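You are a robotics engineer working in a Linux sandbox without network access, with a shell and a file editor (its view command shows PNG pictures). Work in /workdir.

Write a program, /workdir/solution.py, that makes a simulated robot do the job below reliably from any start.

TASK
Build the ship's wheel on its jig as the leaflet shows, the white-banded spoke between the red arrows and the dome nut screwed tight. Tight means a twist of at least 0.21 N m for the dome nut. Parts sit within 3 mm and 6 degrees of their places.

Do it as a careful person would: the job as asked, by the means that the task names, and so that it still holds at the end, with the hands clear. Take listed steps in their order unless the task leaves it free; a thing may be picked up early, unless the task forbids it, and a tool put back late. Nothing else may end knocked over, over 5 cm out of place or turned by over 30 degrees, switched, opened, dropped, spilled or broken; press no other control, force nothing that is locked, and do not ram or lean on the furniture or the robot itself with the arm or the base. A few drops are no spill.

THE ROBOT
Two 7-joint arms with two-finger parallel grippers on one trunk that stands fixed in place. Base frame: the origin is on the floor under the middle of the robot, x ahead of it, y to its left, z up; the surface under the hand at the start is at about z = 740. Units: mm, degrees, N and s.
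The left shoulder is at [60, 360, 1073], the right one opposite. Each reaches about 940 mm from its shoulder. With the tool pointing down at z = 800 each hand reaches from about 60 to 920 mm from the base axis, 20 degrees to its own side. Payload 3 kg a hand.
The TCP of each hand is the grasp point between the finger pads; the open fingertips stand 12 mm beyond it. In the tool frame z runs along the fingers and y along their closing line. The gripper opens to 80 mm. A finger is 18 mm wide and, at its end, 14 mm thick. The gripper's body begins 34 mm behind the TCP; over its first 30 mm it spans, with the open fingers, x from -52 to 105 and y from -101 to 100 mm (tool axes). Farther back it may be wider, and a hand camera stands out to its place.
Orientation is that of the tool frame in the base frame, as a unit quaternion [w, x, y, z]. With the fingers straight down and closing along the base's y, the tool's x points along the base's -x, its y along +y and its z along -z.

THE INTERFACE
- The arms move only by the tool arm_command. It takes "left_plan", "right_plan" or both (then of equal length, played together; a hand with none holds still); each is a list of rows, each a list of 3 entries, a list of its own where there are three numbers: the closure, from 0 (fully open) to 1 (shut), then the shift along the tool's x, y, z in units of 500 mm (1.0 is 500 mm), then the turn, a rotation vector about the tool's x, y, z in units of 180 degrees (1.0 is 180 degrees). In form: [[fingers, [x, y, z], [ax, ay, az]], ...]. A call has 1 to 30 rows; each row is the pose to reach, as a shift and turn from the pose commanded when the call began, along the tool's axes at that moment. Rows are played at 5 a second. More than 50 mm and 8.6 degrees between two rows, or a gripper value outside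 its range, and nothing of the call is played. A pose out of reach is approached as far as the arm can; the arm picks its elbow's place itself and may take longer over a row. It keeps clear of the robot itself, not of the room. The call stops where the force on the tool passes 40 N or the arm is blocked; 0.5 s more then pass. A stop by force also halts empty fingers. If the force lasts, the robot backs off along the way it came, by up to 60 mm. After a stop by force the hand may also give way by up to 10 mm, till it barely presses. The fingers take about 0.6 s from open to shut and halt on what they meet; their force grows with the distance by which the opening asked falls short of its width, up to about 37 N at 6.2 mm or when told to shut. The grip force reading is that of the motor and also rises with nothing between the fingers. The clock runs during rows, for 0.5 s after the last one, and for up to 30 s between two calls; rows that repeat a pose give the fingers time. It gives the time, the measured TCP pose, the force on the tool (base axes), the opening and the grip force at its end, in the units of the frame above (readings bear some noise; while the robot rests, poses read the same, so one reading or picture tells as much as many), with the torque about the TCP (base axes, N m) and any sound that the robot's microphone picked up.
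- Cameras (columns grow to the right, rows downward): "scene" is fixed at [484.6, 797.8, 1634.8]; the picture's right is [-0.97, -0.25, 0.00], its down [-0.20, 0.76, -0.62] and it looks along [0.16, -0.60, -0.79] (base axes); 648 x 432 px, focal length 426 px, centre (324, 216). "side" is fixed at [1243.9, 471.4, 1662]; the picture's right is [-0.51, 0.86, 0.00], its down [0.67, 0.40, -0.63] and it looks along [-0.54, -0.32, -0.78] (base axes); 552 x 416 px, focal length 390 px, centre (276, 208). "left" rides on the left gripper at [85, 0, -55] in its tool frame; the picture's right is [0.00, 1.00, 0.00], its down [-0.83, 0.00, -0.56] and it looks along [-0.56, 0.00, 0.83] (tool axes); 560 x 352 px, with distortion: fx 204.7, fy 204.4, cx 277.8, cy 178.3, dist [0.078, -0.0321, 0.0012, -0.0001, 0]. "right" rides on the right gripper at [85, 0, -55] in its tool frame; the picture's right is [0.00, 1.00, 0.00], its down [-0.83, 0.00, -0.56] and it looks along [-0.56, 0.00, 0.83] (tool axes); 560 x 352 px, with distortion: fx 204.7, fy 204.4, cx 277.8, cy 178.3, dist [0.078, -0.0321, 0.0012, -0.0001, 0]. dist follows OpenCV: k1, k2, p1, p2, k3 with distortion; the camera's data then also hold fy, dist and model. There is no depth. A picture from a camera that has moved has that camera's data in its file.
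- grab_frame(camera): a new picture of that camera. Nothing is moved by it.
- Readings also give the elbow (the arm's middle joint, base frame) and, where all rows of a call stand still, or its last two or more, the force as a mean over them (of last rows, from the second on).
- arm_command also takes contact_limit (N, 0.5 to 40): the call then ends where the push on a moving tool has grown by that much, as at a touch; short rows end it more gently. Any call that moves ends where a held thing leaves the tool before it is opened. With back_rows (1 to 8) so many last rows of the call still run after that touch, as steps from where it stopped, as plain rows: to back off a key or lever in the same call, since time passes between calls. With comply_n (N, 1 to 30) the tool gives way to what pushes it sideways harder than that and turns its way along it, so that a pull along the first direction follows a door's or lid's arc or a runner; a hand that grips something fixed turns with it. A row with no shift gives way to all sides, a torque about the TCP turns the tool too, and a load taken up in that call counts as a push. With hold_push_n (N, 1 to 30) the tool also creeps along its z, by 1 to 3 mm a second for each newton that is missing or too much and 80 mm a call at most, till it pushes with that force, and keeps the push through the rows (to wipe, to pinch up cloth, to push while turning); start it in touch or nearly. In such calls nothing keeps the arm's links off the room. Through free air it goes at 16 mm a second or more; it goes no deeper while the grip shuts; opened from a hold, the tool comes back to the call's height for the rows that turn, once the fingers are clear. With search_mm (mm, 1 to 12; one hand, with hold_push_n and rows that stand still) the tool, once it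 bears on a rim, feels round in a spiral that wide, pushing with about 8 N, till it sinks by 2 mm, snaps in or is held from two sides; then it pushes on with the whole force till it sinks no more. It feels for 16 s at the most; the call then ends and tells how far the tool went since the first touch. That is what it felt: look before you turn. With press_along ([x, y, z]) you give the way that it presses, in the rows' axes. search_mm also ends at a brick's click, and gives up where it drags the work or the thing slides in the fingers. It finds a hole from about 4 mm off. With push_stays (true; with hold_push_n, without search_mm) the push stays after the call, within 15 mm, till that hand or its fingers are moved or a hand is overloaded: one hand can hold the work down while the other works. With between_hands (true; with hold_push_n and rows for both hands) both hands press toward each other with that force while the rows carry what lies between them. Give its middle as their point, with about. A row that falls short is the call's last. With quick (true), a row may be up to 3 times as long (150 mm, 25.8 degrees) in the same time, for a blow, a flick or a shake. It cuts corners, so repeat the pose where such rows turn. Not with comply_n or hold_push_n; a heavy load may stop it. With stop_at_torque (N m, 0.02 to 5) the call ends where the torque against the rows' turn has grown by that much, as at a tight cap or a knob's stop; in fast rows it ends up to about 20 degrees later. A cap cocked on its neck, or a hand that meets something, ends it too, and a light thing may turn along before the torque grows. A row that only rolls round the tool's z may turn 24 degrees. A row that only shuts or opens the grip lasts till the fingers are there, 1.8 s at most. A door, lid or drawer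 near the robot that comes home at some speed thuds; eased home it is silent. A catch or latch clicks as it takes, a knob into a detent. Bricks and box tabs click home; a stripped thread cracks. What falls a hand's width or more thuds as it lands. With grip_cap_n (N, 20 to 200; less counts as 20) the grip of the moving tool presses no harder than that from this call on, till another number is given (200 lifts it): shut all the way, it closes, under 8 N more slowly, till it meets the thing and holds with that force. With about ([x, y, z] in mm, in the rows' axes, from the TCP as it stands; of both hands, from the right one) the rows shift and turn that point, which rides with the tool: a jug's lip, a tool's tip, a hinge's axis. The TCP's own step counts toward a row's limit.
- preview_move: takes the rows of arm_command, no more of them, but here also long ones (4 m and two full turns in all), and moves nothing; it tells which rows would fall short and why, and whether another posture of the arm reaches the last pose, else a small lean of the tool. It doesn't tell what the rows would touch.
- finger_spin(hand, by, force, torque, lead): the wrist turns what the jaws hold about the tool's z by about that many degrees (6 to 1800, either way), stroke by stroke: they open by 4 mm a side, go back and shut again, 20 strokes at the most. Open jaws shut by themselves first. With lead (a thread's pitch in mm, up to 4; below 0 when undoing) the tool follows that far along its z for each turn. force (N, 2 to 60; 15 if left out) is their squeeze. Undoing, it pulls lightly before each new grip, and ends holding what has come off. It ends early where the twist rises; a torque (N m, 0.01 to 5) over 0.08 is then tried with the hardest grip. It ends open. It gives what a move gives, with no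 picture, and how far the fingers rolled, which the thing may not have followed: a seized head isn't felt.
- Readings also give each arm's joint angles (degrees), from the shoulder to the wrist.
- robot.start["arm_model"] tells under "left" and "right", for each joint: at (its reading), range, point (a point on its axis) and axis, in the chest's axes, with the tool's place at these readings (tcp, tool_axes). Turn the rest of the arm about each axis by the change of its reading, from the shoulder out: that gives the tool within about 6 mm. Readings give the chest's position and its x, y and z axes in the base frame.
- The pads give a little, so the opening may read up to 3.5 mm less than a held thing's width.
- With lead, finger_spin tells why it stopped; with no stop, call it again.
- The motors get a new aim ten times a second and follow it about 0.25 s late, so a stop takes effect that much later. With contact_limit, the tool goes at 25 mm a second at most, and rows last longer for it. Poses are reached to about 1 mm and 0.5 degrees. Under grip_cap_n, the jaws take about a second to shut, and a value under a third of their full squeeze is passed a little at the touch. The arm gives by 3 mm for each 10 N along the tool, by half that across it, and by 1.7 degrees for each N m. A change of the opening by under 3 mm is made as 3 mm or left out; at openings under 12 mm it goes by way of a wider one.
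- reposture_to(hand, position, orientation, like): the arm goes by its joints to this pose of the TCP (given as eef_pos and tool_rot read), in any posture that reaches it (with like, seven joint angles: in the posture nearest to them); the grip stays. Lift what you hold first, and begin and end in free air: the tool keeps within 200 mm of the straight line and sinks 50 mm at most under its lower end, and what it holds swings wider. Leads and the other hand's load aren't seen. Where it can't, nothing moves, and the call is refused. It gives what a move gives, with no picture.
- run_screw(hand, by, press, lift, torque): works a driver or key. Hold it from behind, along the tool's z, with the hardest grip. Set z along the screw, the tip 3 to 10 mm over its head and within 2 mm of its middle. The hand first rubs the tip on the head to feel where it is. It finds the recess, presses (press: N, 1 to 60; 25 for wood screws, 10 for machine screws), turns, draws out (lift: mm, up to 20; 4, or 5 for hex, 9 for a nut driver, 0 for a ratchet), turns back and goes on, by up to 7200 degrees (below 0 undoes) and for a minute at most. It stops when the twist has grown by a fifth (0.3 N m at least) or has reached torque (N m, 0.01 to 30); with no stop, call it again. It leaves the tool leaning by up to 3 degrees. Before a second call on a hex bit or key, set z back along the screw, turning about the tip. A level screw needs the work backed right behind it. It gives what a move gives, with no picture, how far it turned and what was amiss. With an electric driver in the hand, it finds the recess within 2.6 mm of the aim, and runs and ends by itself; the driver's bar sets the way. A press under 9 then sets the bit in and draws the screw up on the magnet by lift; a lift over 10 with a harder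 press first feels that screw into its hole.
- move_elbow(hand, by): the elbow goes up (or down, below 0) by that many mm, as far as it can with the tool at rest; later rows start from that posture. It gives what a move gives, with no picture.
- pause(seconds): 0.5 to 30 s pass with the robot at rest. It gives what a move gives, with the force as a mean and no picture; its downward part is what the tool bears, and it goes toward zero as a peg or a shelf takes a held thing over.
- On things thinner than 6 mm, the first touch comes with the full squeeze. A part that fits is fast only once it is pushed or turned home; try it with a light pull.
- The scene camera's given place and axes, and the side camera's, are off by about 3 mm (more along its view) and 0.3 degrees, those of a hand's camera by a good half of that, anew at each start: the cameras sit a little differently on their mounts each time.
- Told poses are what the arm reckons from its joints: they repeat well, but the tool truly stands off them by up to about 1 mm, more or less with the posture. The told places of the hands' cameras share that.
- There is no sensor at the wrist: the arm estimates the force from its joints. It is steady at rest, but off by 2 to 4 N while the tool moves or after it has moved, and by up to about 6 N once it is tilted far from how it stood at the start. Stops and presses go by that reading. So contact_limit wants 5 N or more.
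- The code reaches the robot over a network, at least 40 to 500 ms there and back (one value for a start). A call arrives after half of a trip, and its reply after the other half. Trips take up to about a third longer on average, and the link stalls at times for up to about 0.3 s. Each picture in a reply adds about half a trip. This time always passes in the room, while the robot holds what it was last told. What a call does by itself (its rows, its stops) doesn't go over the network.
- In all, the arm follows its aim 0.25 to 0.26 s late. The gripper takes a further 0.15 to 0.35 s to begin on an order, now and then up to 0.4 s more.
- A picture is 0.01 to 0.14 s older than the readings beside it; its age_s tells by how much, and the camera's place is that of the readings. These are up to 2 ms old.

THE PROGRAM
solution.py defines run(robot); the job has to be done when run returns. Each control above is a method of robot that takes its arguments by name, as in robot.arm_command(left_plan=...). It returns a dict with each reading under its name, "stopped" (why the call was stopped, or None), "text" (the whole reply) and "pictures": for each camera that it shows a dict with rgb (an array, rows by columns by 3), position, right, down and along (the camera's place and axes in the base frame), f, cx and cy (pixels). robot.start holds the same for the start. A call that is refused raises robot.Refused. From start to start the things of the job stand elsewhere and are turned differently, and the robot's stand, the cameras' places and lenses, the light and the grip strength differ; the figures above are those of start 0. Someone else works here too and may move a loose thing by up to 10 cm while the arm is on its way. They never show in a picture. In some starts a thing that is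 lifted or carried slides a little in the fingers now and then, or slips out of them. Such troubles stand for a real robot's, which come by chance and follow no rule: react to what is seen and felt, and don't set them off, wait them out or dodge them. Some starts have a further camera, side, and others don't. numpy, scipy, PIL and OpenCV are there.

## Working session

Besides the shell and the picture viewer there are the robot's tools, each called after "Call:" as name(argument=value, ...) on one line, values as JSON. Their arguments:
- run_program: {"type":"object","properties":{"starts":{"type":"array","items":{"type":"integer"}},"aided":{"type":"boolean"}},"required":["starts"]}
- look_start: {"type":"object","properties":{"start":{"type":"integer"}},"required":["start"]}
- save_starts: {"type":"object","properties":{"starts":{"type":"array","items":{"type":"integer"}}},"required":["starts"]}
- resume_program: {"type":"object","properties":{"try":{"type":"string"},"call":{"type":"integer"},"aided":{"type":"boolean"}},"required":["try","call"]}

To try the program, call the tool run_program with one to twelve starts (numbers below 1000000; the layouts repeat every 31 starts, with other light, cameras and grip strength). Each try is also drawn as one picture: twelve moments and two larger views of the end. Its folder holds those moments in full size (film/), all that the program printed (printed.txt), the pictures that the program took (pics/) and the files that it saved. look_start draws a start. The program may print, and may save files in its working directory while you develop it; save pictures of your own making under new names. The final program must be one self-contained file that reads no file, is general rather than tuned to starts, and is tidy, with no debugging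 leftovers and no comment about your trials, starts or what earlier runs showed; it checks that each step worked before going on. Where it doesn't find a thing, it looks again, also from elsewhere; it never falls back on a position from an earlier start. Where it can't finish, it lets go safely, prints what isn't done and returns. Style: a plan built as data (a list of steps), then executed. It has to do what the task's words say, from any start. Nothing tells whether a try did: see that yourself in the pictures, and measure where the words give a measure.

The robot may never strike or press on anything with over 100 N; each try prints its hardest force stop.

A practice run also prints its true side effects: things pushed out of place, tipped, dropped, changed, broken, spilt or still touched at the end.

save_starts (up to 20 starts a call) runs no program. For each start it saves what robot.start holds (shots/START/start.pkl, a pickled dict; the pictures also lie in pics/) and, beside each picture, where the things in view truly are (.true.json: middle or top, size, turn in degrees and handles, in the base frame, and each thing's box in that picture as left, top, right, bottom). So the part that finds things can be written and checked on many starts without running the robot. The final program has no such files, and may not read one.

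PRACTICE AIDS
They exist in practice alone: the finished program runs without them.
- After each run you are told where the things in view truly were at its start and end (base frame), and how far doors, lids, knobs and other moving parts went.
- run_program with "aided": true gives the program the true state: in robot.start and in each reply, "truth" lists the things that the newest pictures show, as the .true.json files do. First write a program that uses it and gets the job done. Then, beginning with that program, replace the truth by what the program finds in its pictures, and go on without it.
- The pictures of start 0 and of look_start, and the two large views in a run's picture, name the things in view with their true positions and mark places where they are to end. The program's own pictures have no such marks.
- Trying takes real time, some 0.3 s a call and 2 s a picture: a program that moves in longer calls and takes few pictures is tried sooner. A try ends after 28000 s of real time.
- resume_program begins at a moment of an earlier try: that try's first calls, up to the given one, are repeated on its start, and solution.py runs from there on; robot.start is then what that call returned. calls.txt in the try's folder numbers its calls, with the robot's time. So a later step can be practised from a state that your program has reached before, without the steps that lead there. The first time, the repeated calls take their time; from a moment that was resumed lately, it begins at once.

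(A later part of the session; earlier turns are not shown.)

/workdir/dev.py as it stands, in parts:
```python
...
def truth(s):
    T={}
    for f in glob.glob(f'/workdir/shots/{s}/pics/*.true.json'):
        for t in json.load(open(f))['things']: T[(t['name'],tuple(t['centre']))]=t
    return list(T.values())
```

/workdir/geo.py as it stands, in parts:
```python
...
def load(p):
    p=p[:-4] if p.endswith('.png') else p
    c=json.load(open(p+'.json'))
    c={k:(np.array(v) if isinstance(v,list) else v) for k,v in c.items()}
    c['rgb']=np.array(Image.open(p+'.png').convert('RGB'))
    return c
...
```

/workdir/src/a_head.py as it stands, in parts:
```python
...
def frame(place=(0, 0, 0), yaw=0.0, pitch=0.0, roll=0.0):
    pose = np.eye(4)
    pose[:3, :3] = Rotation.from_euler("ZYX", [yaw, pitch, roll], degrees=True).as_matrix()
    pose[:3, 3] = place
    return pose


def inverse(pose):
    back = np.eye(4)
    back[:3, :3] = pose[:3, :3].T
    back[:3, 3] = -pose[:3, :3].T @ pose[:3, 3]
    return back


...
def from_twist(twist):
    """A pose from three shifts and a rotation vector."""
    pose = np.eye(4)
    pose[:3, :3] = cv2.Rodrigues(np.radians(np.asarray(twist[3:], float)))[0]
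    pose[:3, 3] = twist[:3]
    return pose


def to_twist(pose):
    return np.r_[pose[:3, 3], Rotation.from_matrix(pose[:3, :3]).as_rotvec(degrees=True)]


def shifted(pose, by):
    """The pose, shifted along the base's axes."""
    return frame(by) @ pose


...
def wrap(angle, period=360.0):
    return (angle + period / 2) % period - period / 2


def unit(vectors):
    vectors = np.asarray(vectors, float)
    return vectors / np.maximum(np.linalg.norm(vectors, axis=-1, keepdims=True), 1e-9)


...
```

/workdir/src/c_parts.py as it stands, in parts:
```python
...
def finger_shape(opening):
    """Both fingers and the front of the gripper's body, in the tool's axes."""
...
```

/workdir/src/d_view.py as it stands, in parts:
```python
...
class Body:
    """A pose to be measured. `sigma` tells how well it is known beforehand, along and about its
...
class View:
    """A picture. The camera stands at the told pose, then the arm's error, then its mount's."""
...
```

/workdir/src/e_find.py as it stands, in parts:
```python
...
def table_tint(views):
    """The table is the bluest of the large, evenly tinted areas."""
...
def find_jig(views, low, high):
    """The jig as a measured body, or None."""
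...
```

```bash
cd /workdir && cat geo.py && ls runs runs/006 v | head -80 && python3 -c "
import pickle,numpy as np
s=pickle.load(open('shots/0/start.pkl','rb'))
for k,v in s.items():
    if k!='pictures': print(k,v)
"
```

```text
import numpy as np, json, cv2
from PIL import Image
def load(p):
    p=p[:-4] if p.endswith('.png') else p
    c=json.load(open(p+'.json'))
    c={k:(np.array(v) if isinstance(v,list) else v) for k,v in c.items()}
    c['rgb']=np.array(Image.open(p+'.png').convert('RGB'))
    return c
def Rc(c):
    R=np.array([c['right'],c['down'],c['along']],float)
    u,_,v=np.linalg.svd(R); return u@v
def proj(c,P):
    P=np.asarray(P,float)
    q=(P-c['position'])@Rc(c).T
    x=q[...,0]/q[...,2]; y=q[...,1]/q[...,2]
    if 'dist' in c:
        k1,k2,p1,p2,k3=c['dist']; r=x*x+y*y
        g=1+k1*r+k2*r*r+k3*r**3
        x,y=x*g+2*p1*x*y+p2*(r+2*x*x), y*g+p1*(r+2*y*y)+2*p2*x*y
    return np.stack([c['f']*x+c['cx'],c.get('fy',c['f'])*y+c['cy']],-1)
def ray(c,uv):
    uv=np.asarray(uv,float)
    x0=(uv[...,0]-c['cx'])/c['f']; y0=(uv[...,1]-c['cy'])/c.get('fy',c['f'])
    x,y=x0,y0
    if 'dist' in c:
        k1,k2,p1,p2,k3=c['dist']
        for _ in range(30):
            r=x*x+y*y; g=1+k1*r+k2*r*r+k3*r**3
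            x,y=(x0-2*p1*x*y-p2*(r+2*x*x))/g,(y0-p1*(r+2*y*y)-2*p2*x*y)/g
    return np.stack([x,y,np.ones_like(x)],-1)@Rc(c)
def onz(c,uv,z):
    d=ray(c,uv); t=(z-c['position'][2])/d[...,2]
    return c['position']+d*t[...,None]
def tri(cs,uvs):
    A=np.zeros((3,3));b=np.zeros(3)
    for c,uv in zip(cs,uvs):
        d=ray(c,uv);d/=np.linalg.norm(d);M=np.eye(3)-np.outer(d,d);A+=M;b+=M@c['position']
    return np.linalg.solve(A,b)
def rect(c,o,ex,ey,w,h,s):
    """plane picture centred at o; ex right, ey down; w,h mm; s px/mm"""
    u=(np.arange(int(w*s))+.5)/s-w/2; v=(np.arange(int(h*s))+.5)/s-h/2
    U,V=np.meshgrid(u,v)
    P=np.array(o,float)+U[...,None]*np.array(ex,float)+V[...,None]*np.array(ey,float)
    m=proj(c,P).astype(np.float32)
    return cv2.remap(c['rgb'],m[...,0],m[...,1],cv2.INTER_CUBIC)
from PIL import ImageDraw
def top(c,o,yaw,w,h,s,grid=10,gain=1.3):
    a=np.radians(yaw);ex=np.array([np.cos(a),np.sin(a),0]);ey=np.array([np.sin(a),-np.cos(a),0])
    im=Image.fromarray(np.clip(rect(c,o,ex,ey,w,h,s)*gain,0,255).astype(np.uint8))
    d=ImageDraw.Draw(im)
    for x in np.arange(-(w/2//grid)*grid,w/2,grid):
        for y in np.arange(-(h/2//grid)*grid,h/2,grid):
            u,v=(x+w/2)*s,(h/2-y)*s
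            r=4 if x==0 or y==0 else 1
            d.line([u-r,v,u+r,v],fill=(0,255,0));d.line([u,v-r,u,v+r],fill=(0,255,0))
    return im
def sheet(ims,cols,dst):
    w=max(i.width for i in ims);h=max(i.height for i in ims)
    W=Image.new('RGB',(w*cols,h*((len(ims)+cols-1)//cols)))
    for i,im in enumerate(ims): W.paste(im,(w*(i%cols),h*(i//cols)))
    W.save(dst)
runs:
003_start0
004_start0
005_start5
006_start5

v:
a.png
b.png
m0.png
m1.png
m2.png
m3.png
stopped None
text t: 0.0
left_eef_pos: [677.6, 114.2, 1078.2]
left_tool_rot: [0.0, 0.0, 1.0, 0.0]
left_force: [0.0, 0.0, 0.0]
left_wrist_torque: [0.0, 0.0, 0.0]
left_finger_gap: 79.9
left_grip_force: 0.0
left_joint angles: [18.9, 20.5, 3.4, 89.8, -1.3, 69.8, 22.5]
left_elbow: [235.9, 295.0, 1339.9]
right_eef_pos: [462.5, -449.4, 1055.6]
right_tool_rot: [0.0, 0.0, 1.0, 0.0]
right_force: [0.0, 0.0, 0.0]
right_wrist_torque: [0.0, 0.0, 0.0]
right_finger_gap: 79.9
right_grip_force: 0.0
right_joint angles: [-12.3, -22.5, -0.2, 144.6, -0.1, 58.0, -12.4]
right_elbow: [16.0, -351.1, 1397.2]
chest position: [0.1, -0.0, 1073.0]
chest axes: [[1.0, 0.0, 0.0], [0.0, 1.0, 0.0], [0.0, 0.0, 1.0]]
t 0.0
left_eef_pos [677.6, 114.2, 1078.2]
left_tool_rot [0.0, 0.0, 1.0, 0.0]
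left_force [0.0, 0.0, 0.0]
left_wrist_torque [0.0, 0.0, 0.0]
left_finger_gap 79.9
left_grip_force 0.0
left_joint angles [18.9, 20.5, 3.4, 89.8, -1.3, 69.8, 22.5]
left_elbow [235.9, 295.0, 1339.9]
right_eef_pos [462.5, -449.4, 1055.6]
right_tool_rot [0.0, 0.0, 1.0, 0.0]
right_force [0.0, 0.0, 0.0]
right_wrist_torque [0.0, 0.0, 0.0]
right_finger_gap 79.9
right_grip_force 0.0
right_joint angles [-12.3, -22.5, -0.2, 144.6, -0.1, 58.0, -12.4]
right_elbow [16.0, -351.1, 1397.2]
chest position [0.1, -0.0, 1073.0]
chest axes [[1.0, 0.0, 0.0], [0.0, 1.0, 0.0], [0.0, 0.0, 1.0]]
arm_model {'left': {'at': [18.88, 20.47, 3.37, 89.76, -1.27, 69.79, 22.48], 'range': [[-164.0, 164.0], [-99.0, 99.0], [-164.0, 164.0], [6.0, 174.0], [-164.0, 164.0], [-33.0, 179.0], [-209.0, 119.0]], 'point': [[60.0, 360.0, 0.0], [60.0, 360.0, 0.0], [164.6, 324.3, 296.0], [236.0, 294.7, 267.2], [596.1, 147.8, 212.1], [596.1, 147.8, 212.1], [677.4, 114.2, 105.1]], 'axis': [[0.0, 0.0, -1.0], [0.3235, 0.9462, 0.0], [-0.3309, 0.1131, -0.9369], [0.375, 0.9268, -0.0205], [-0.8673, 0.3586, 0.3452], [0.3822, 0.9241, 0.0003], [-0.0004, -0.0001, 1.0]], 'slides': [False, False, False, False, False, False, False], 'tcp': [677.5, 114.2, 5.1], 'tool_axes': [[-1.0, -0.0002, -0.0004], [-0.0002, 1.0, 0.0001], [0.0004, 0.0001, -1.0]]}, 'right': {'at': [-12.3, -22.51, -0.19, 144.56, -0.1, 57.98, -12.45], 'range': [[-164.0, 164.0], [-99.0, 99.0], [-164.0, 164.0], [6.0, 174.0], [-164.0, 164.0], [-33.0, 179.0], [-209.0, 119.0]], 'point': [[60.0, -360.0, 0.0], [60.0, -360.0, 0.0], [-58.2, -334.2, 291.9], [16.2, -350.7, 323.5], [376.8, -430.3, 189.7], [376.8, -430.3, 189.7], [462.7, -449.3, 82.6]], 'axis': [[0.0, 0.0, 1.0], [0.213, 0.9771, 0.0], [-0.3741, 0.0815, 0.9238], [0.216, 0.9764, 0.0013], [0.8278, -0.1824, -0.5306], [0.2151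, 0.9766, -0.0002], [-0.0005, -0.0001, -1.0]], 'slides': [False, False, False, False, False, False, False], 'tcp': [462.6, -449.3, -17.4], 'tool_axes': [[-1.0, -0.0004, 0.0005], [-0.0004, 1.0, -0.0001], [-0.0005, -0.0001, -1.0]]}}ls: cannot access 'runs/006': No such file or directory
```

View /workdir/start0/pics/000_scene.png

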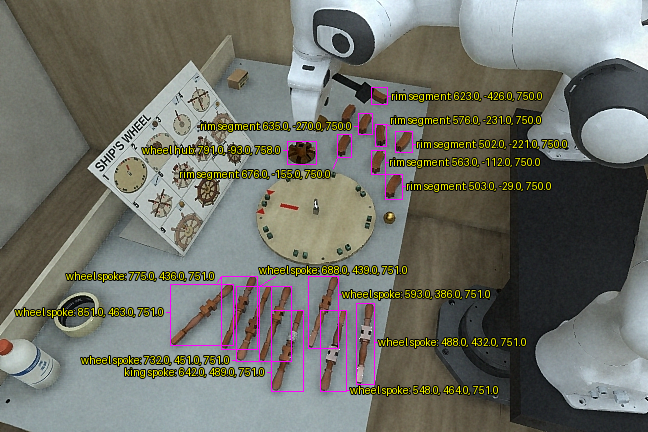

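```bash
cd /workdir && cat > k1.py <<'EOF'
exec(open('dev.py').read())
L={**pickle.load(open('lay0.pkl','rb')),**pickle.load(open('lay1.pkl','rb'))}
SL,SR=np.array([60,360]),np.array([60,-360])
for s in range(31):
    J,F=L[s];T=truth(s)
    st=pickle.load(open(f'shots/{s}/start.pkl','rb'))
    sp=[];sg=[];hub=None
    for t in T:
        c=np.array(t['centre'][:2]);
        if 'spoke' in t['name']:
            a=math.radians(t['yaw'] if 'yaw' in t else t['turn']);b=c+15.7*np.array([math.cos(a),math.sin(a)]);sp.append((int(np.linalg.norm(b-SL)),'K' if 'king' in t['name'] else ''))
        elif 'segment' in t['name']: sg.append((int(np.linalg.norm(c-SR)),int(np.linalg.norm(c-SL))))
        elif 'hub' in t['name']: hub=(int(np.linalg.norm(c-SR)),int(np.linalg.norm(c-SL)))
    o=[(k,int(np.linalg.norm(p[:2,3]-SR)),int(np.linalg.norm(p[:2,3]-SL))) for k,p,sc in F if k in('cap','nut')]
    print(s,J[:2,3].round(),st['chest position'],' '.join(f'{d}{k}' for d,k in sorted(sp)),'|',' '.join(f'{a}/{b}' for a,b in sorted(sg)),'| hub',hub,o)
print(truth(0)[0])
EOF
python3 k1.py; cat runs/006_start5/printed.txt | tail -45
```

```text
0 [687. 121.] [0.1, -0.0, 1073.0] 432 502 532 599K 631 680 717 789 | 463/730 531/784 553/589 560/689 566/966 582/852 649/802 | hub (778, 859) [('cap', 742, 950), ('nut', 619, 513)]
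1 [535.  68.] [0.1, 0.2, 1073.0] 283 348 383 433K 481 537 565 654 | 327/608 350/748 383/883 429/790 469/679 530/794 759/934 | hub (662, 781) [('cap', 662, 975), ('cap', 660, 781), ('nut', 442, 588)]
2 [635.  69.] [-0.1, 0.1, 1072.9] 397 443 483 529K 574 624 681 788 | 392/733 446/655 446/808 510/699 529/879 560/748 616/820 | hub (725, 868) [('cap', 772, 1008), ('cap', 726, 869), ('nut', 538, 513)]
3 [585. 118.] [0.1, -0.1, 1073.1] 328 409 432 487K 527 589 617 689 | 349/729 388/613 433/664 466/784 505/706 627/808 811/952 | hub (720, 764) [('cap', 665, 942), ('nut', 500, 555), ('nut', 1048, 1048)]
4 [681.  71.] [0.0, -0.0, 1073.1] 425 487 530 585K 626 673 732 811 | 454/770 486/683 516/854 593/761 598/883 632/1000 654/812 | hub (807, 939) [('cap', 759, 1085), ('nut', 552, 620)]
5 [484. 121.] [0.1, -0.0, 1073.2] 258 312 339 397K 437 485 512 576 | 266/656 328/538 342/787 344/657 416/727 435/582 518/653 | hub (602, 733) [('cap', 509, 841), ('cap', 601, 733), ('nut', 438, 414)]
6 [586. 121.] [-0.1, 0.2, 1073.2] 335 394 432 493K 526 579 626 712 | 347/803 350/704 433/631 444/734 524/919 594/735 665/966 | hub (738, 815) [('cap', 722, 918), ('cap', 738, 814), ('nut', 500, 470)]
7 [583. 118.] [-0.0, -0.1, 1073.0] 334 391 440 489K 532 584 626 691 | 340/807 372/745 481/623 497/464 512/888 608/698 823/951 | hub (740, 799) [('cap', 535, 778), ('nut', 510, 539)]
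8 [585.  70.] [0.1, 0.2, 1073.0] 326 394 431 484K 524 584 621 683 | 347/800 384/613 417/780 445/665 447/889 504/709 593/778 | hub (718, 810) [('cap', 761, 995), ('nut', 493, 543)]
9 [587. 121.] [-0.0, 0.1, 1073.0] 339 389 437 496K 524 575 620 740 | 340/762 420/754 441/645 441/854 442/526 513/674 563/743 | hub (669, 767) [('cap', 570, 870), ('nut', 511, 497)]
10 [587. 119.] [0.1, 0.1, 1073.2] 342 406 432 487K 527 582 617 658 | 349/718 418/592 478/636 520/909 524/704 577/726 577/852 | hub (647, 783) [('cap', 707, 942), ('nut', 554, 432)]
11 [685. 116.] [0.2, -0.0, 1072.9] 437 490 536 580K 626 673 752 837 | 447/811 523/796 529/688 552/582 574/844 585/733 696/814 | hub (784, 903) [('cap', 729, 1021), ('nut', 620, 676), ('nut', 780, 893), ('nut', 768, 915)]
12 [636. 119.] [-0.2, 0.1, 1072.9] 380 459 495 546K 577 631 666 742 | 385/701 448/837 490/776 517/664 547/845 580/740 804/901 | hub (673, 828) [('cap', 875, 1064), ('nut', 494, 582)]
13 [482. 120.] [-0.2, 0.1, 1073.1] 247 320 329 410K 435 490 530 581 | 332/574 355/831 370/701 401/581 481/814 491/630 541/753 | hub (631, 727) [('cap', 580, 939), ('nut', 405, 473)]
14 [683.  71.] [-0.0, 0.2, 1073.0] 425 479 528 587K 633 675 715 816 | 449/826 464/744 515/930 586/891 595/764 643/847 723/945 | hub (804, 917) [('cap', 844, 1087), ('cap', 804, 916), ('nut', 553, 627)]
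15 [734.  22.] [-0.2, -0.1, 1073.1] 486 536 583 625K 671 720 765 833 | 529/720 535/967 548/895 580/811 655/885 676/1047 860/1083 | hub (751, 929) [('cap', 845, 1149), ('nut', 570, 660)]
16 [685. 122.] [0.1, -0.1, 1073.1] 430 490 536 587K 622 680 743 792 | 434/756 500/679 508/788 559/708 588/848 637/749 706/1028 | hub (863, 886) [('cap', 705, 886), ('cap', 866, 889), ('nut', 588, 622)]
17 [637. 120.] [-0.0, -0.0, 1072.9] 392 456 487 544K 575 637 667 724 | 459/621 490/849 535/639 568/728 591/854 615/791 845/964 | hub (716, 807) [('cap', 814, 1056), ('nut', 528, 535)]
18 [682. 117.] [-0.1, 0.1, 1073.0] 438 487 535 590K 633 684 745 820 | 444/803 492/648 517/831 545/685 584/816 686/785 821/1042 | hub (824, 899) [('cap', 721, 941), ('nut', 594, 568)]
19 [484.  20.] [-0.2, 0.0, 1073.0] 260 288 338 379K 422 470 516 556 | 288/640 290/764 330/683 381/793 396/935 399/684 469/729 | hub (582, 761) [('cap', 489, 879), ('nut', 325, 567)]
20 [635.  68.] [-0.0, 0.2, 1073.0] 386 446 481 533K 575 617 688 762 | 397/878 420/753 446/632 509/946 515/829 576/764 820/867 | hub (692, 843) [('cap', 746, 1030), ('nut', 510, 640)]
21 [636.  71.] [0.0, 0.0, 1073.0] 371 432 479 537K 574 621 665 719 | 454/825 518/664 538/951 544/754 606/446 625/789 638/947 | hub (746, 870) [('cap', 827, 1081), ('cap', 748, 871), ('nut', 575, 698)]
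22 [736.  69.] [-0.1, -0.1, 1073.1] 491 542 579 628K 675 722 775 821 | 455/816 528/834 531/928 557/750 625/952 643/807 750/878 | hub (863, 1030) [('cap', 862, 1031), ('cap', 730, 1071), ('nut', 613, 703)]
23 [635. 121.] [0.0, 0.1, 1073.0] 377 454 483 542K 571 631 682 743 | 438/824 444/628 511/668 519/799 553/926 581/708 659/760 | hub (748, 841) [('cap', 705, 922), ('cap', 751, 844), ('nut', 530, 578)]
24 [686.  69.] [-0.2, -0.1, 1073.0] 437 492 531 583K 620 673 721 783 | 449/763 479/672 516/870 549/745 614/773 642/918 675/819 | hub (759, 912) [('cap', 732, 984), ('nut', 562, 599), ('nut', 383, 911)]
25 [534.  70.] [-0.0, 0.3, 1073.1] 291 353 390 435K 476 528 590 677 | 310/694 372/639 428/811 450/702 485/827 559/951 662/840 | hub (554, 773) [('cap', 571, 874), ('nut', 390, 549)]
26 [687. 121.] [0.0, 0.0, 1073.0] 437 494 532 601K 630 688 718 803 | 457/772 496/637 529/718 560/862 568/933 628/725 787/933 | hub (703, 824) [('cap', 812, 1042), ('cap', 705, 825), ('nut', 596, 630)]
27 [686. 123.] [0.0, -0.1, 1073.0] 444 501 536 583K 626 677 716 770 | 467/729 493/622 533/805 559/698 613/511 618/750 718/855 | hub (830, 906) [('cap', 847, 1010), ('nut', 571, 600)]
28 [484. 119.] [-0.1, -0.0, 1073.0] 257 311 344 395K 427 485 544 616 | 297/710 347/812 351/557 383/733 404/596 446/869 569/722 | hub (660, 812) [('cap', 562, 906), ('nut', 979, 964)]
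29 [534.  72.] [0.1, 0.2, 1073.0] 295 344 384 439K 475 528 606 661 | 297/736 335/627 374/773 426/704 489/847 514/760 583/954 | hub (681, 767) [('cap', 650, 881), ('cap', 682, 767), ('nut', 413, 540)]
30 [585. 118.] [-0.2, -0.2, 1072.9] 334 399 437 490K 527 572 625 706 | 351/745 395/618 461/771 474/633 524/683 551/923 582/751 | hub (701, 790) [('cap', 705, 926), ('nut', 488, 533)]
{'name': 'wheel hub', 'centre': [791.0, -93.0, 758.0], 'size': [84.0, 84.0, 36.0], 'yaw': 5.0, 'tilt': 0, 'foot_top_z': [740.0, 776.0], 'box': [153, 132, 199, 173]}
SHOT jig 45 0 [ 0.  -0.1  0.4] 0.4 [26, 10, 3, 139, 0, 32, 75]
SHOT jig -45 0 [ 0.5 -0.2  0. ] 0.6 [17, 10, 12, 139, -5, 32, -12]
SHOT jig -135 0 [-0.6  0.6 -0.4] 0.4 [6, 11, 23, 138, -8, 32, -100]
SHOT jig -210 0 [-0.2 -0.7 -0.2] 0.1 [-4, 12, 32, 139, -12, 32, -172]
SHOT jig 0 34 [-0.  -0.2 -0.2] 0.6 [16, 27, 8, 104, 9, 81, 19]
SHOT pegs 0 34 [0.3 0.4 0. ] 0.4 [16, 64, 5, 58, 6, 90, 18]
SHOT pegs 0 0 [-0.4 -0.6  0. ] 0.7 [22, 38, 0, 107, 0, 35, 22]
SHOT pegs -90 0 [-0.7  0.3  0.2] 0.4 [9, 38, 16, 109, -16, 35, -55]
SHOT pegs -180 0 [-0.1  0.6  0.1] 0.3 [-7, 39, 30, 113, -32, 36, -135]
SHOT post -180 0 [-0.3 -0.2  0.3] 0.5 [-10, 22, 36, 139, -30, 26, -128]
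SHOT post -90 0 [-0.7  0.2 -0.5] 0.3 [6, 21, 23, 136, -19, 25, -46]
SHOT post 0 34 [-0.   0.7  0.2] 0.5 [12, 38, 12, 105, 6, 69, 20]
SHOT nut 0 34 [-0.3  0.5  0.9] 0.1 [22, 28, 22, 130, 16, 50, 30]
SHOT nut 0 0 [ 0.3  0.1 -1.1] 0.2 [36, 15, 16, 150, -15, 16, 65]
SHOT nut -90 0 [ 0.   1.1 -0.6] 0.4 [29, 17, 24, 149, -23, 17, -16]
SHOT nut -180 0 [-0.2  0.4 -0.3] 0.2 [19, 16, 32, 152, -31, 17, -100]
SHOT spoke -180 -25 [0.4 0.5 0.5] 0.3 [-25, 42, 14, 98, -16, 67, -182]
SHOT spoke -180 0 [-0.5 -0.2  0.1] 0.4 [-31, 30, 15, 125, -17, 27, -183]
SHOT spoke -90 0 [-0.5 -0.1  0.3] 0.3 [-16, 30, 3, 122, -4, 28, -100]
SHOT spoke 0 0 [-0.2  0.  -0.4] 0.4 [-2, 33, -11, 118, 12, 31, -22]
SHOT spoke 0 34 [-0.  -0.3  0.6] 0.2 [-2, 55, -13, 76, 4, 82, -14]
SHOT spoke 0 20 [ 0.3 -0.3 -0. ] 0.4 [0, 44, -14, 96, 6, 61, -16]
SHOT spoke 90 0 [-0.3  0.2 -0. ] 0.3 [11, 34, -26, 119, 28, 32, 55]
SHOT king 0 34 [ 0.1 -0.2  0.2] 0.2 [5, 30, -16, 124, 2, 60, -13]
SHOT king 0 0 [-0.4 -0.4 -0.4] 0.2 [1, 14, -13, 153, 14, 13, -25]
SHOT king -180 0 [-0.3  0.5 -0.5] 0.5 [-3, 11, -10, 159, 13, 10, -205]
SHOT near -90 0 [ 0.  -0.1  0.2] 0.3 [-104, -38, 111, 168, 94, 35, -174]
SHOT near 60 0 [-0.7  0.1 -0.3] 0.2 [-96, -55, 108, 168, 100, 52, -22]
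SHOT jig -45 0 [ 0.9 -0.2  0.9] 0.3 [25, 32, 25, 106, -18, 46, 104]
SHOT jig 45 0 [-0.4  1.1 -0.4] 0.3 [12, 38, 40, 104, -32, 50, 22]
SHOT jig 135 0 [ 0.1 -0.9 -0.5] 0.1 [0, 46, 55, 104, -46, 56, -60]
SHOT jig 210 0 [-0.3 -0.1  0.5] 0.2 [-5, 54, 64, 103, -56, 62, -130]
SHOT near 90 0 [-0.7 -0.8  0.2] 0.3 [-1, 16, 32, 162, -57, 10, -3]
STOP stopped in row 3 (right hand): the arm was blocked; the commanded pose is now the measured one
SHOT near 90 0 [-5.4 39.1 60.6] 0.4 [-100, 19, 115, 174, -51, 22, -25]
SHOT near -60 0 [-4.8 38.  60.7] 148.1 [-100, 19, 115, 174, -51, 22, -23]
STOP stopped in row 3 (right hand): the arm was blocked (forearm on something outside); the commanded pose is now the measured one
```

```bash
cd /workdir && cat > k2.py <<'EOF'
exec(open('dev.py').read())
st=pickle.load(open('shots/0/start.pkl','rb'))
class Kin:
    def __init__(s,m):
        s.at=np.array(m['at']);s.range=np.array(m['range']);s.point=np.array(m['point'])+[0,0,1073];s.axis=unit(m['axis'])
        s.tool=frame(np.array(m['tcp'])+[0,0,1073]);s.tool[:3,:3]=Rotation.from_matrix(np.array(m['tool_axes']).T).as_matrix()
    def fk(s,q):
        R=np.eye(3);t=np.zeros(3);P=[];A=[]
        for k in range(7):
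            P.append(R@s.point[k]+t);A.append(R@s.axis[k])
            r=cv2.Rodrigues(s.axis[k]*math.radians(q[k]-s.at[k]))[0]
            t=t+R@(s.point[k]-r@s.point[k]);R=R@r
        T=np.eye(4);T[:3,:3]=R;T[:3,3]=t
        return T@s.tool,np.array(P),np.array(A)
    def ik(s,T,q,fix=None):
        q=np.array(q,float)
        for it in range(200):
            F,P,A=s.fk(q)
            e=np.r_[T[:3,3]-F[:3,3],300*Rotation.from_matrix(T[:3,:3]@F[:3,:3].T).as_rotvec()]
            J=np.r_[np.cross(A,F[:3,3]-P).T,300*A.T]
            if fix is not None: J[:,fix]=0
            d=np.degrees(np.linalg.solve(J.T@J+25*np.eye(7),J.T@e));d*=min(1,10/max(abs(d).max(),1e-9));q+=d
            if np.linalg.norm(e)<.01:break
        return q,np.linalg.norm(e),P
DOWN=frame(pitch=180)
if __name__=='__main__':
  K={h:Kin(st['arm_model'][h]) for h in('left','right')}
  for h,q in(('left',[-104,-38,111,168,94,35,-174]),('right',[-100,19,115,174,-51,22,-25]),('right',[-1,16,32,162,-57,10,-3]),('right',[-5,54,64,103,-56,62,-130]),('left',[0]*7),('right',[0]*7)):
    F,P,A=K[h].fk(q);print(h,q,F[:3,3],P[2],P[3],P[4],P[6]); 
    if not any(q): print(A,F)
  for r in(340,300,270,245):
    for z in (765,850):
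      T=frame([60+r,-360,z])@DOWN
      print('r',r,'z',z)
      for sg in(1,):
        q=np.array([0,10,0,160,0,10,0.])
        for j5 in range(0,160,15):
          q[4]=sg*j5;q,e,P=K['right'].ik(T,q,4)
          print('  ',q.round(),round(e,1),'elbow',P[3].round(),'wrist',P[4].round())
EOF
python3 k2.py
```

```text
left [-104, -38, 111, 168, 94, 35, -174] [298.19 462.2  779.26] [ 107.01  171.26 1322.  ] [ 187.35  167.25 1303.76] [290.39 373.73 985.89] [299.31 461.69 879.26]
right [-100, 19, 115, 174, -51, 22, -25] [ 297.14 -212.72  840.24] [  42.17 -461.3  1371.77] [ 121.53 -441.83 1383.13] [ 260.23 -293.31 1047.01] [ 297.23 -213.06  940.24]
right [-1, 16, 32, 162, -57, 10, -3] [ 285.44 -129.8   776.9 ] [ 147.07 -361.48 1376.74] [ 215.08 -318.94 1357.48] [ 284.01 -215.65  984.85] [ 287.18 -128.79  876.88]
right [-5, 54, 64, 103, -56, 62, -130] [483.77 117.85 878.83] [ 314.66 -382.24 1258.74] [ 342.31 -310.22 1229.49] [ 469.1    33.01 1086.71] [483.67 118.8  978.83]
left [0, 0, 0, 0, 0, 0, 0] [ -28.04  359.95 1980.  ] [  60.03  360.06 1388.96] [ 142.51  360.   1388.96] [  59.96  360.   1772.98] [ -27.98  359.97 1880.  ]
[[ 0.  0. -1.]
 [-0.  1.  0.]
 [ 0. -0. -1.]
 [-0.  1.  0.]
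 [-0.  0. -1.]
 [-0.  1.  0.]
 [ 0.  0. -1.]] [[   1.     -0.     -0.    -28.04]
 [   0.      1.     -0.    359.95]
 [   0.      0.      1.   1980.  ]
 [   0.      0.      0.      1.  ]]
right [0, 0, 0, 0, 0, 0, 0] [ -28.06 -360.04 1980.05] [  59.99 -359.97 1388.98] [ 142.49 -359.97 1389.  ] [  59.93 -359.98 1772.99] [ -28.1  -360.04 1880.05]
[[ 0.  0.  1.]
 [-0.  1.  0.]
 [-0. -0.  1.]
 [-0.  1.  0.]
 [-0. -0.  1.]
 [ 0.  1.  0.]
 [-0. -0.  1.]] [[   1.     -0.     -0.    -28.06]
 [   0.      1.     -0.   -360.04]
 [   0.      0.      1.   1980.05]
 [   0.      0.      0.      1.  ]]
r 340 z 765
   [ -0.  16.   0. 164.   0.   1.  -0.] 0.0 elbow [ 225. -360. 1355.] wrist [ 312. -360.  972.]
   [  5.  16.  -1. 163.  15.   1. -11.] 0.0 elbow [ 225. -347. 1355.] wrist [ 314. -343.  972.]
   [ 11.  16.  -3. 162.  30.   2. -22.] 0.0 elbow [ 225. -333. 1353.] wrist [ 319. -327.  972.]
   [ 20.  17.  -9. 160.  45.   4. -34.] 0.0 elbow [ 224. -313. 1351.] wrist [ 327. -311.  972.]
   [ 35.  19. -22. 158.  60.   8. -45.] 0.0 elbow [ 221. -283. 1347.] wrist [ 338. -298.  972.]
   [ 59.  25. -42. 156.  75.  17. -55.] 0.0 elbow [ 205. -224. 1332.] wrist [ 349. -288.  972.]
   [ 85.  47. -64. 155.  90.  41. -59.] 0.0 elbow [ 155. -112. 1263.] wrist [ 355. -284.  972.]
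   [102.  84. -71. 156. 105.  77. -55.] 0.0 elbow [  69.  -34. 1078.] wrist [ 349. -288.  972.]
   [114. 115. -67. 158. 120. 105. -45.] 0.0 elbow [ 16. -81. 910.] wrist [ 338. -298.  972.]
   [127. 134. -57. 160. 135. 121. -34.] 0.0 elbow [  -4. -162.  821.] wrist [ 327. -311.  972.]
   [142. 145. -41. 162. 150. 130. -22.] 0.0 elbow [ -12. -236.  779.] wrist [ 319. -327.  972.]
r 340 z 850
   [  0.  -5.   0. 167.   0.  18.  -0.] 0.0 elbow [ 112. -360. 1395.] wrist [ 312. -360. 1057.]
   [-40.  -7.  44. 167.  15.  19. -10.] 0.0 elbow [ 112. -329. 1394.] wrist [ 313. -344. 1057.]
   [-60. -11.  68. 166.  30.  21. -21.] 0.0 elbow [ 111. -294. 1389.] wrist [ 318. -329. 1057.]
   [-70. -18.  81. 164.  45.  26. -31.] 0.0 elbow [ 106. -251. 1377.] wrist [ 325. -314. 1057.]
   [-74. -30.  88. 162.  60.  35. -41.] 0.0 elbow [  97. -190. 1349.] wrist [ 334. -302. 1057.]
   [-75. -50.  91. 160.  75.  52. -49.] 0.0 elbow [  77. -105. 1276.] wrist [ 343. -293. 1057.]
   [-74. -83.  93. 159.  90.  82. -53.] 0.0 elbow [  52.  -35. 1109.] wrist [ 347. -290. 1057.]
   [ -71. -118.   95.  160.  105.  114.  -49.] 0.0 elbow [ 49. -72. 919.] wrist [ 343. -293. 1057.]
   [ -66. -141.  101.  162.  120.  134.  -41.] 0.0 elbow [  59. -157.  817.] wrist [ 334. -302. 1057.]
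   [ -58. -154.  112.  164.  135.  145.  -31.] 0.0 elbow [  66. -226.  775.] wrist [ 325. -314. 1057.]
   [ -44. -162.  128.  166.  150.  151.  -21.] 0.0 elbow [  70. -279.  757.] wrist [ 318. -329. 1057.]
r 300 z 765
   [  0.  14.   0. 170.   0.  -4.  -0.] 0.0 elbow [ 215. -360. 1361.] wrist [ 272. -360.  972.]
   [  0.  14.   4. 170.  15.  -4. -11.] 0.0 elbow [ 215. -354. 1360.] wrist [ 274. -343.  972.]
   [  2.  14.   6. 169.  30.  -3. -22.] 0.0 elbow [ 216. -346. 1359.] wrist [ 278. -327.  972.]
   [  6.  15.   6. 167.  45.  -2. -34.] 0.0 elbow [ 218. -336. 1358.] wrist [ 287. -311.  972.]
   [ 15.  15.  -1. 165.  60.   0. -45.] 0.0 elbow [ 218. -318. 1356.] wrist [ 298. -297.  972.]
   [ 38.  17. -21. 162.  75.   6. -56.] 0.0 elbow [ 210. -278. 1351.] wrist [ 311. -287.  972.]
   [ 80.  33. -57. 161.  90.  27. -62.] 0.0 elbow [ 164. -165. 1314.] wrist [ 319. -282.  972.]
   [106.  75. -69. 162. 105.  69. -56.] 0.0 elbow [  50.  -38. 1127.] wrist [ 311. -287.  972.]
   [121. 109. -64. 165. 120. 101. -45.] 0.0 elbow [-24. -75. 938.] wrist [ 298. -297.  972.]
   [135. 127. -51. 167. 135. 118. -34.] 0.0 elbow [ -50. -158.  841.] wrist [ 287. -311.  972.]
   [150. 137. -36. 169. 150. 127. -22.] 0.0 elbow [ -61. -234.  797.] wrist [ 278. -327.  972.]
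r 300 z 850
   [  0. -11.   0. 174.   0.  17.  -0.] 0.0 elbow [  79. -360. 1399.] wrist [ 272. -360. 1057.]
   [-18. -12.  23. 174.  15.  18. -10.] 0.0 elbow [  79. -333. 1398.] wrist [ 273. -345. 1057.]
   [-35. -14.  45. 173.  30.  20. -20.] 0.0 elbow [  77. -301. 1394.] wrist [ 277. -330. 1057.]
   [-50. -19.  63. 171.  45.  24. -30.] 0.0 elbow [  73. -261. 1384.] wrist [ 284. -316. 1057.]
   [-60. -28.  77. 169.  60.  32. -40.] 0.0 elbow [  63. -204. 1360.] wrist [ 293. -303. 1057.]
   [-66. -47.  86. 167.  75.  49. -49.] 0.0 elbow [  41. -119. 1292.] wrist [ 302. -294. 1057.]
   [-66. -81.  92. 166.  90.  80. -52.] 0.0 elbow [  10.  -41. 1121.] wrist [ 306. -290. 1057.]
   [ -62. -117.   99.  167.  105.  114.  -49.] 0.0 elbow [  5. -78. 918.] wrist [ 302. -294. 1057.]
   [ -55. -139.  109.  169.  120.  135.  -40.] 0.0 elbow [  16. -165.  815.] wrist [ 293. -303. 1057.]
   [ -43. -151.  124.  171.  135.  145.  -30.] 0.0 elbow [  24. -233.  774.] wrist [ 284. -316. 1057.]
   [ -29. -157.  142.  173.  150.  151.  -20.] 0.0 elbow [  28. -284.  757.] wrist [ 277. -330. 1057.]
r 270 z 765
   [  0.  13.   0. 175.   0.  -7.  -0.] 0.0 elbow [ 209. -360. 1363.] wrist [ 242. -360.  972.]
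   [ -4.  13.   9. 174.  15.  -7. -11.] 0.0 elbow [ 210. -359. 1363.] wrist [ 244. -343.  972.]
   [ -7.  13.  16. 173.  30.  -7. -22.] 0.0 elbow [ 212. -357. 1362.] wrist [ 248. -327.  972.]
   [ -9.  14.  21. 172.  45.  -7. -33.] 0.0 elbow [ 215. -354. 1360.] wrist [ 257. -311.  972.]
   [ -7.  15.  22. 169.  60.  -6. -46.] 0.0 elbow [ 219. -348. 1358.] wrist [ 269. -297.  972.]
   [  2.  15.  16. 166.  75.  -4. -58.] 0.0 elbow [ 220. -333. 1357.] wrist [ 284. -285.  972.]
   [ 55.  19. -34. 164.  90.  10. -67.] 0.0 elbow [ 192. -248. 1350.] wrist [ 295. -279.  972.]
   [-24.  23.  39. 158. 105. -15. -93.] 0.0 elbow [ 249. -386. 1338.] wrist [ 334. -272.  972.]
   [ -16.   22.   30.  154.  120.  -13. -109.] 0.0 elbow [ 251. -371. 1338.] wrist [ 358. -277.  972.]
   [ -11.   23.   23.  150.  135.  -12. -126.] 0.0 elbow [ 254. -366. 1336.] wrist [ 381. -289.  972.]
   [  -7.   23.   15.  148.  150.  -12. -144.] 0.0 elbow [ 257. -363. 1333.] wrist [ 401. -308.  972.]
r 270 z 850
   [  0. -16.   0. 179.   0.  17.  -0.] 0.0 elbow [  50. -360. 1399.] wrist [ 242. -360. 1057.]
   [-10. -17.  16. 179.  15.  18.  -9.] 0.0 elbow [  49. -335. 1398.] wrist [ 243. -346. 1057.]
   [-22. -18.  33. 178.  30.  20. -19.] 0.0 elbow [  48. -307. 1395.] wrist [ 247. -331. 1057.]
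   [-36. -21.  51. 177.  45.  23. -29.] 0.0 elbow [  44. -270. 1386.] wrist [ 253. -318. 1057.]
   [-48. -29.  68. 175.  60.  31. -39.] 0.0 elbow [  34. -215. 1365.] wrist [ 261. -305. 1057.]
   [-57. -46.  82. 173.  75.  47. -47.] 0.0 elbow [  10. -132. 1301.] wrist [ 270. -295. 1057.]
   [-60. -79.  92. 172.  90.  79. -51.] 0.0 elbow [ -26.  -50. 1131.] wrist [ 275. -292. 1057.]
   [ -55. -115.  102.  173.  105.  114.  -47.] 0.0 elbow [-33. -86. 922.] wrist [ 270. -295. 1057.]
   [ -45. -137.  115.  175.  120.  134.  -39.] 0.0 elbow [ -21. -171.  819.] wrist [ 261. -305. 1057.]
   [ -33. -147.  131.  177.  135.  144.  -29.] 0.0 elbow [ -13. -238.  779.] wrist [ 253. -318. 1057.]
   [ -21. -151.  148.  178.  150.  150.  -19.] 0.0 elbow [  -9. -287.  762.] wrist [ 247. -331. 1057.]
r 245 z 765
   [  0.  12.   0. 179.   0. -11.  -0.] 0.0 elbow [ 207. -360. 1365.] wrist [ 217. -360.  972.]
   [ -8.  12.  13. 178.  15. -11. -11.] 0.0 elbow [ 208. -363. 1364.] wrist [ 219. -344.  972.]
   [-16.  14.  24. 177.  30. -11. -22.] 0.0 elbow [ 211. -367. 1363.] wrist [ 223. -328.  972.]
   [-21.  15.  33. 175.  45. -11. -33.] 0.0 elbow [ 215. -371. 1360.] wrist [ 232. -312.  972.]
   [-25.  17.  39. 173.  60. -13. -46.] 0.0 elbow [ 222. -377. 1356.] wrist [ 244. -297.  972.]
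   [-31.  21.  47. 169.  75. -16. -61.] 0.0 elbow [ 234. -396. 1347.] wrist [ 262. -283.  972.]
   [-16.  17.  34. 166.  90.  -9. -73.] 4.1 elbow [ 226. -360. 1354.] wrist [ 283. -276.  975.]
   [  6.  16.  13. 163. 105.  -4. -86.] 0.0 elbow [ 223. -324. 1354.] wrist [ 300. -272.  972.]
   [  -4.   19.   20.  159.  120.   -7. -105.] 0.0 elbow [ 236. -343. 1348.] wrist [ 328. -275.  972.]
   [  -4.   20.   18.  155.  135.   -8. -123.] 0.0 elbow [ 242. -349. 1344.] wrist [ 353. -286.  972.]
   [  -3.   21.   13.  152.  150.   -9. -142.] 0.0 elbow [ 247. -353. 1341.] wrist [ 374. -306.  972.]
r 245 z 850
   [  0. -22.   0. 184.   0.  18.  -0.] 0.0 elbow [  21. -360. 1397.] wrist [ 217. -360. 1057.]
   [ -7. -22.  13. 183.  15.  18.  -9.] 0.0 elbow [  20. -337. 1396.] wrist [ 218. -346. 1057.]
   [-15. -22.  27. 183.  30.  20. -18.] 0.0 elbow [  20. -311. 1393.] wrist [ 221. -333. 1057.]
   [-25. -24.  43. 181.  45.  24. -27.] 0.0 elbow [  16. -276. 1386.] wrist [ 227. -320. 1057.]
   [-38. -30.  61. 179.  60.  31. -37.] 0.0 elbow [   6. -225. 1366.] wrist [ 235. -307. 1057.]
   [-49. -46.  78. 177.  75.  47. -45.] 0.0 elbow [ -20. -145. 1306.] wrist [ 243. -297. 1057.]
   [-53. -78.  91. 176.  90.  78. -49.] 0.0 elbow [ -60.  -64. 1140.] wrist [ 248. -293. 1057.]
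   [ -48. -113.  104.  177.  105.  112.  -45.] 0.0 elbow [-70. -95. 932.] wrist [ 243. -297. 1057.]
   [ -38. -133.  119.  179.  120.  132.  -37.] 0.0 elbow [ -58. -178.  829.] wrist [ 235. -307. 1057.]
   [ -26. -142.  136.  181.  135.  142.  -27.] 0.0 elbow [ -49. -243.  788.] wrist [ 227. -320. 1057.]
   [ -16. -145.  152.  183.  150.  147.  -18.] 0.0 elbow [ -45. -290.  772.] wrist [ 221. -333. 1057.]
```

```bash
cd /workdir && cat > src/f_arm.py <<'EOF'
# ---------------------------------------------------------------------------------------------
# The arms

DOWN = frame(pitch=180)
FULL_OPENING = 80.0
UPPER_ARM, FOREARM, WRIST_BEHIND, WRIST_ASIDE = 326.6, 392.8, 207.0, 88.0
STRAIGHT_ELBOW, UPPER_ARM_SET = 26.8, 14.6
TRAVEL_HEIGHT = TABLE_HEIGHT + 140


class Trouble(Exception):
    """An attempt went wrong in a way that another attempt may mend."""


class Arm:
    def __init__(self, robot, name):
        self.robot, self.name, self.state = robot, name, robot.start
        self.side = 1 if name == "left" else -1
        self.shoulder = np.add(robot.start["chest position"], robot.start["arm_model"][name]["point"][0])
        self.home = frame((400, self.side * 425, TABLE_HEIGHT + 340)) @ DOWN
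        self.closure = 0.0
        self.mount = Body(np.eye(4))

    def read(self, name):
        return self.state[f"{self.name}_{name}"]

    @property
    def pose(self):
        pose = frame(self.read("eef_pos"))
        pose[:3, :3] = Rotation.from_quat(np.roll(self.read("tool_rot"), -1)).as_matrix()
        return pose

    def posture(self, pose):
        """Joint angles that reach the pose with the whole arm in one plane, elbow up."""
        x, z, way = pose[:3, 0], pose[:3, 2], pose[:3, 3] - self.shoulder
        out = unit(way - (way @ z) * z)
        ahead, up = way @ out - WRIST_ASIDE, WRIST_BEHIND - way @ z
        span = min(max(math.hypot(ahead, up), 100), UPPER_ARM + FOREARM)
        bend = math.acos(min((span ** 2 - UPPER_ARM ** 2 - FOREARM ** 2) / (2 * UPPER_ARM * FOREARM), 1))
        rise = math.atan2(up, ahead) + math.atan2(FOREARM * math.sin(bend), UPPER_ARM + FOREARM * math.cos(bend))
        upper, elbow = 90 - UPPER_ARM_SET - math.degrees(rise), STRAIGHT_ELBOW + math.degrees(bend)
        roll = self.side * math.degrees(math.atan2(np.cross(out, x) @ z, -out @ x))
        return np.array([-self.side * math.degrees(math.atan2(way[1], way[0])), upper - math.degrees(math.asin(out[2])),
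                         0, elbow, 0, 180 - upper - elbow, wrap(roll + 45) - 45])

    def strain(self, pose):
        """Above zero where the pose is too far away, below zero where it is too near."""
        joints = self.posture(pose)
        return max(46 - joints[3], 0) - max(joints[3] - 168, 7 - joints[5], 0)

    def reaches(self, pose):
        return self.strain(pose) == 0 and -196 < self.posture(pose)[6] < 106

    def within_reach(self, pose):
        """The pose, moved level toward or away from the shoulder as far as need be."""
        out = unit((pose[:3, 3] - self.shoulder) * (1, 1, 0))
        for _ in range(80):
            strain = self.strain(pose)
            if not strain:
                break
            pose = shifted(pose, -4 * np.sign(strain) * out)
        return pose

    def command(self, rows, **options):
        plan = [[self.closure, (row[:3] / 500).tolist(), (row[3:] / 180).tolist()] for row in rows]
        self.state = self.robot.arm_command(**{f"{self.name}_plan": plan}, **options)
        log("   cmd", self.name, len(rows), options, self.state["stopped"], level=2)
        return self.state["stopped"]

    def follow(self, poses, stride=45.0, **options):
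        """Pass through the poses in straight lines. Returns why the arm stopped, if it did."""
        path = [self.pose]
        for pose in poses:
            start, twist = path[-1], to_twist(inverse(path[-1]) @ pose)
            count = math.ceil(max(np.linalg.norm(twist[:3]) / stride, np.linalg.norm(twist[3:]) / 8, 0.1))
            path += [start @ from_twist(twist * (k + 1) / count) for k in range(count)]
        path.append(path[-1])
        for first in range(0, len(path) - 1, 30):
            stopped = self.command([to_twist(inverse(path[first]) @ pose) for pose in path[first + 1:first + 31]], **options)
            if stopped:
                return stopped
        return None

    def go(self, *poses, **options):
        stopped = self.follow(poses, **options)
        if stopped or np.linalg.norm(self.pose[:3, 3] - poses[-1][:3, 3]) > 6:
            raise Trouble(f"the {self.name} arm fell short: {stopped or 'out of reach'}")

    def settle(self, pose):
        """Go to the pose and take out what the arm misses it by."""
        for _ in range(4):
            self.go(pose)
            miss = to_twist(inverse(pose) @ self.pose)
            log("   settle", miss, level=2)
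            if np.linalg.norm(miss[:3]) < 0.25 and np.linalg.norm(miss[3:]) < 0.15:
                break

    def rise(self, height):
        if self.pose[2, 3] < height - 3:
            self.go(self.within_reach(shifted(self.pose, (0, 0, height - self.pose[2, 3]))))

    def travel(self, pose):
        """Take the empty hand to the pose from above, in a fresh posture."""
        self.rise(TRAVEL_HEIGHT)
        above = self.within_reach(shifted(pose, (0, 0, max(TRAVEL_HEIGHT - pose[2, 3], 0))))
        self.swing(above)
        if not np.allclose(above, pose):
            self.go(pose)

    def swing(self, pose):
        turn = np.roll(Rotation.from_matrix(pose[:3, :3]).as_quat(), 1)
        t0 = self.state["t"]
        try:
            self.state = self.robot.reposture_to(hand=self.name, position=pose[:3, 3].tolist(),
                                                 orientation=turn.tolist(), like=self.posture(pose).tolist())
        except self.robot.Refused as refusal:
            raise Trouble(f"the {self.name} arm cannot get there: {refusal}")
        log("   swing", self.name, round(self.state["t"] - t0, 1), to_twist(inverse(pose) @ self.pose), self.posture(pose).round(), np.round(self.read("joint angles")), self.state["text"][:150] if self.state["stopped"] else "", level=2)
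        if self.state["stopped"]:
            raise Trouble(f"the {self.name} arm fell short: {self.state['stopped']}")

    def open_to(self, opening):
        """Returns the opening that the fingers reach."""
        self.closure = 1 - opening / FULL_OPENING
        self.command([np.zeros(6)] * 3)
        return self.read("finger_gap")

    def look(self):
        self.state = self.robot.grab_frame(camera=self.name)
        view = View(self.state["pictures"][self.name], self.mount)
        view.blockers = [Body(self.pose, shape=finger_shape(self.read("finger_gap")))]
        log("   look", self.name, to_twist(inverse(self.pose) @ view.told.pose), self.state["pictures"][self.name].get("age_s"), level=2)
        return view
EOF
cat > build.py <<'EOF'
"""python3 build.py [extra.py]: concatenates src/*.py (+ a development tail) into solution.py"""
import glob,sys
parts=[open(f).read().rstrip('\n') for f in sorted(glob.glob('/workdir/src/*.py'))]
parts+=[open(f).read().rstrip('\n') for f in sys.argv[1:]]
open('/workdir/solution.py','w').write('\n\n\n'.join(parts)+'\n')
EOF
cat > t_survey.py <<'EOF'
import pickle
np.set_printoptions(precision=2,suppress=True,linewidth=200)
LOG=open('log.txt','w')
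def log(*a,level=1):
    print(*a,file=LOG,flush=True)
def run(robot):
    L,R=Arm(robot,'left'),Arm(robot,'right')
    log('start',L.pose[:3,3],R.pose[:3,3],list(robot.start['pictures']),robot.start['left_finger_gap'],robot.start['right_finger_gap'])
    R.travel(R.home)
    V={'left':[],'right':[]}
    def shot(a,p,yaw):
        a.travel(a.within_reach(frame(p,yaw)@DOWN)); v=a.look(); V[a.name].append(v); return v
    for x,y,yaw in ((740,330,70),(620,380,0),(420,380,0),(440,440,-100),(520,120,0)): shot(L,(x,y,960),yaw)
    t=table_tint(V['left'])
    for v in V['left']: v.table=t
    J=find_jig(V['left'],(200,-600),(1050,700)); log('jig',to_twist(J.pose))
    c=J.pose[:3,3]
    for yaw in (45,-45,-135,-205): shot(L,c+(0,0,128),yaw)
    L.travel(L.home)
    for yaw in (-45,45,135,205): shot(R,c+(0,0,128),yaw)
    for x,y,yaw in ((740,-150,-60),(620,-220,0),(420,-220,0),(440,-330,100),(700,-330,100)): shot(R,(x,y,960),yaw)
    log(R.state['text'])
    R.travel(R.home)
    log(R.state['text'])
EOF
python3 build.py t_survey.py && python3 -c "import solution" && rm -f log.txt
```

```text
(no output)
```

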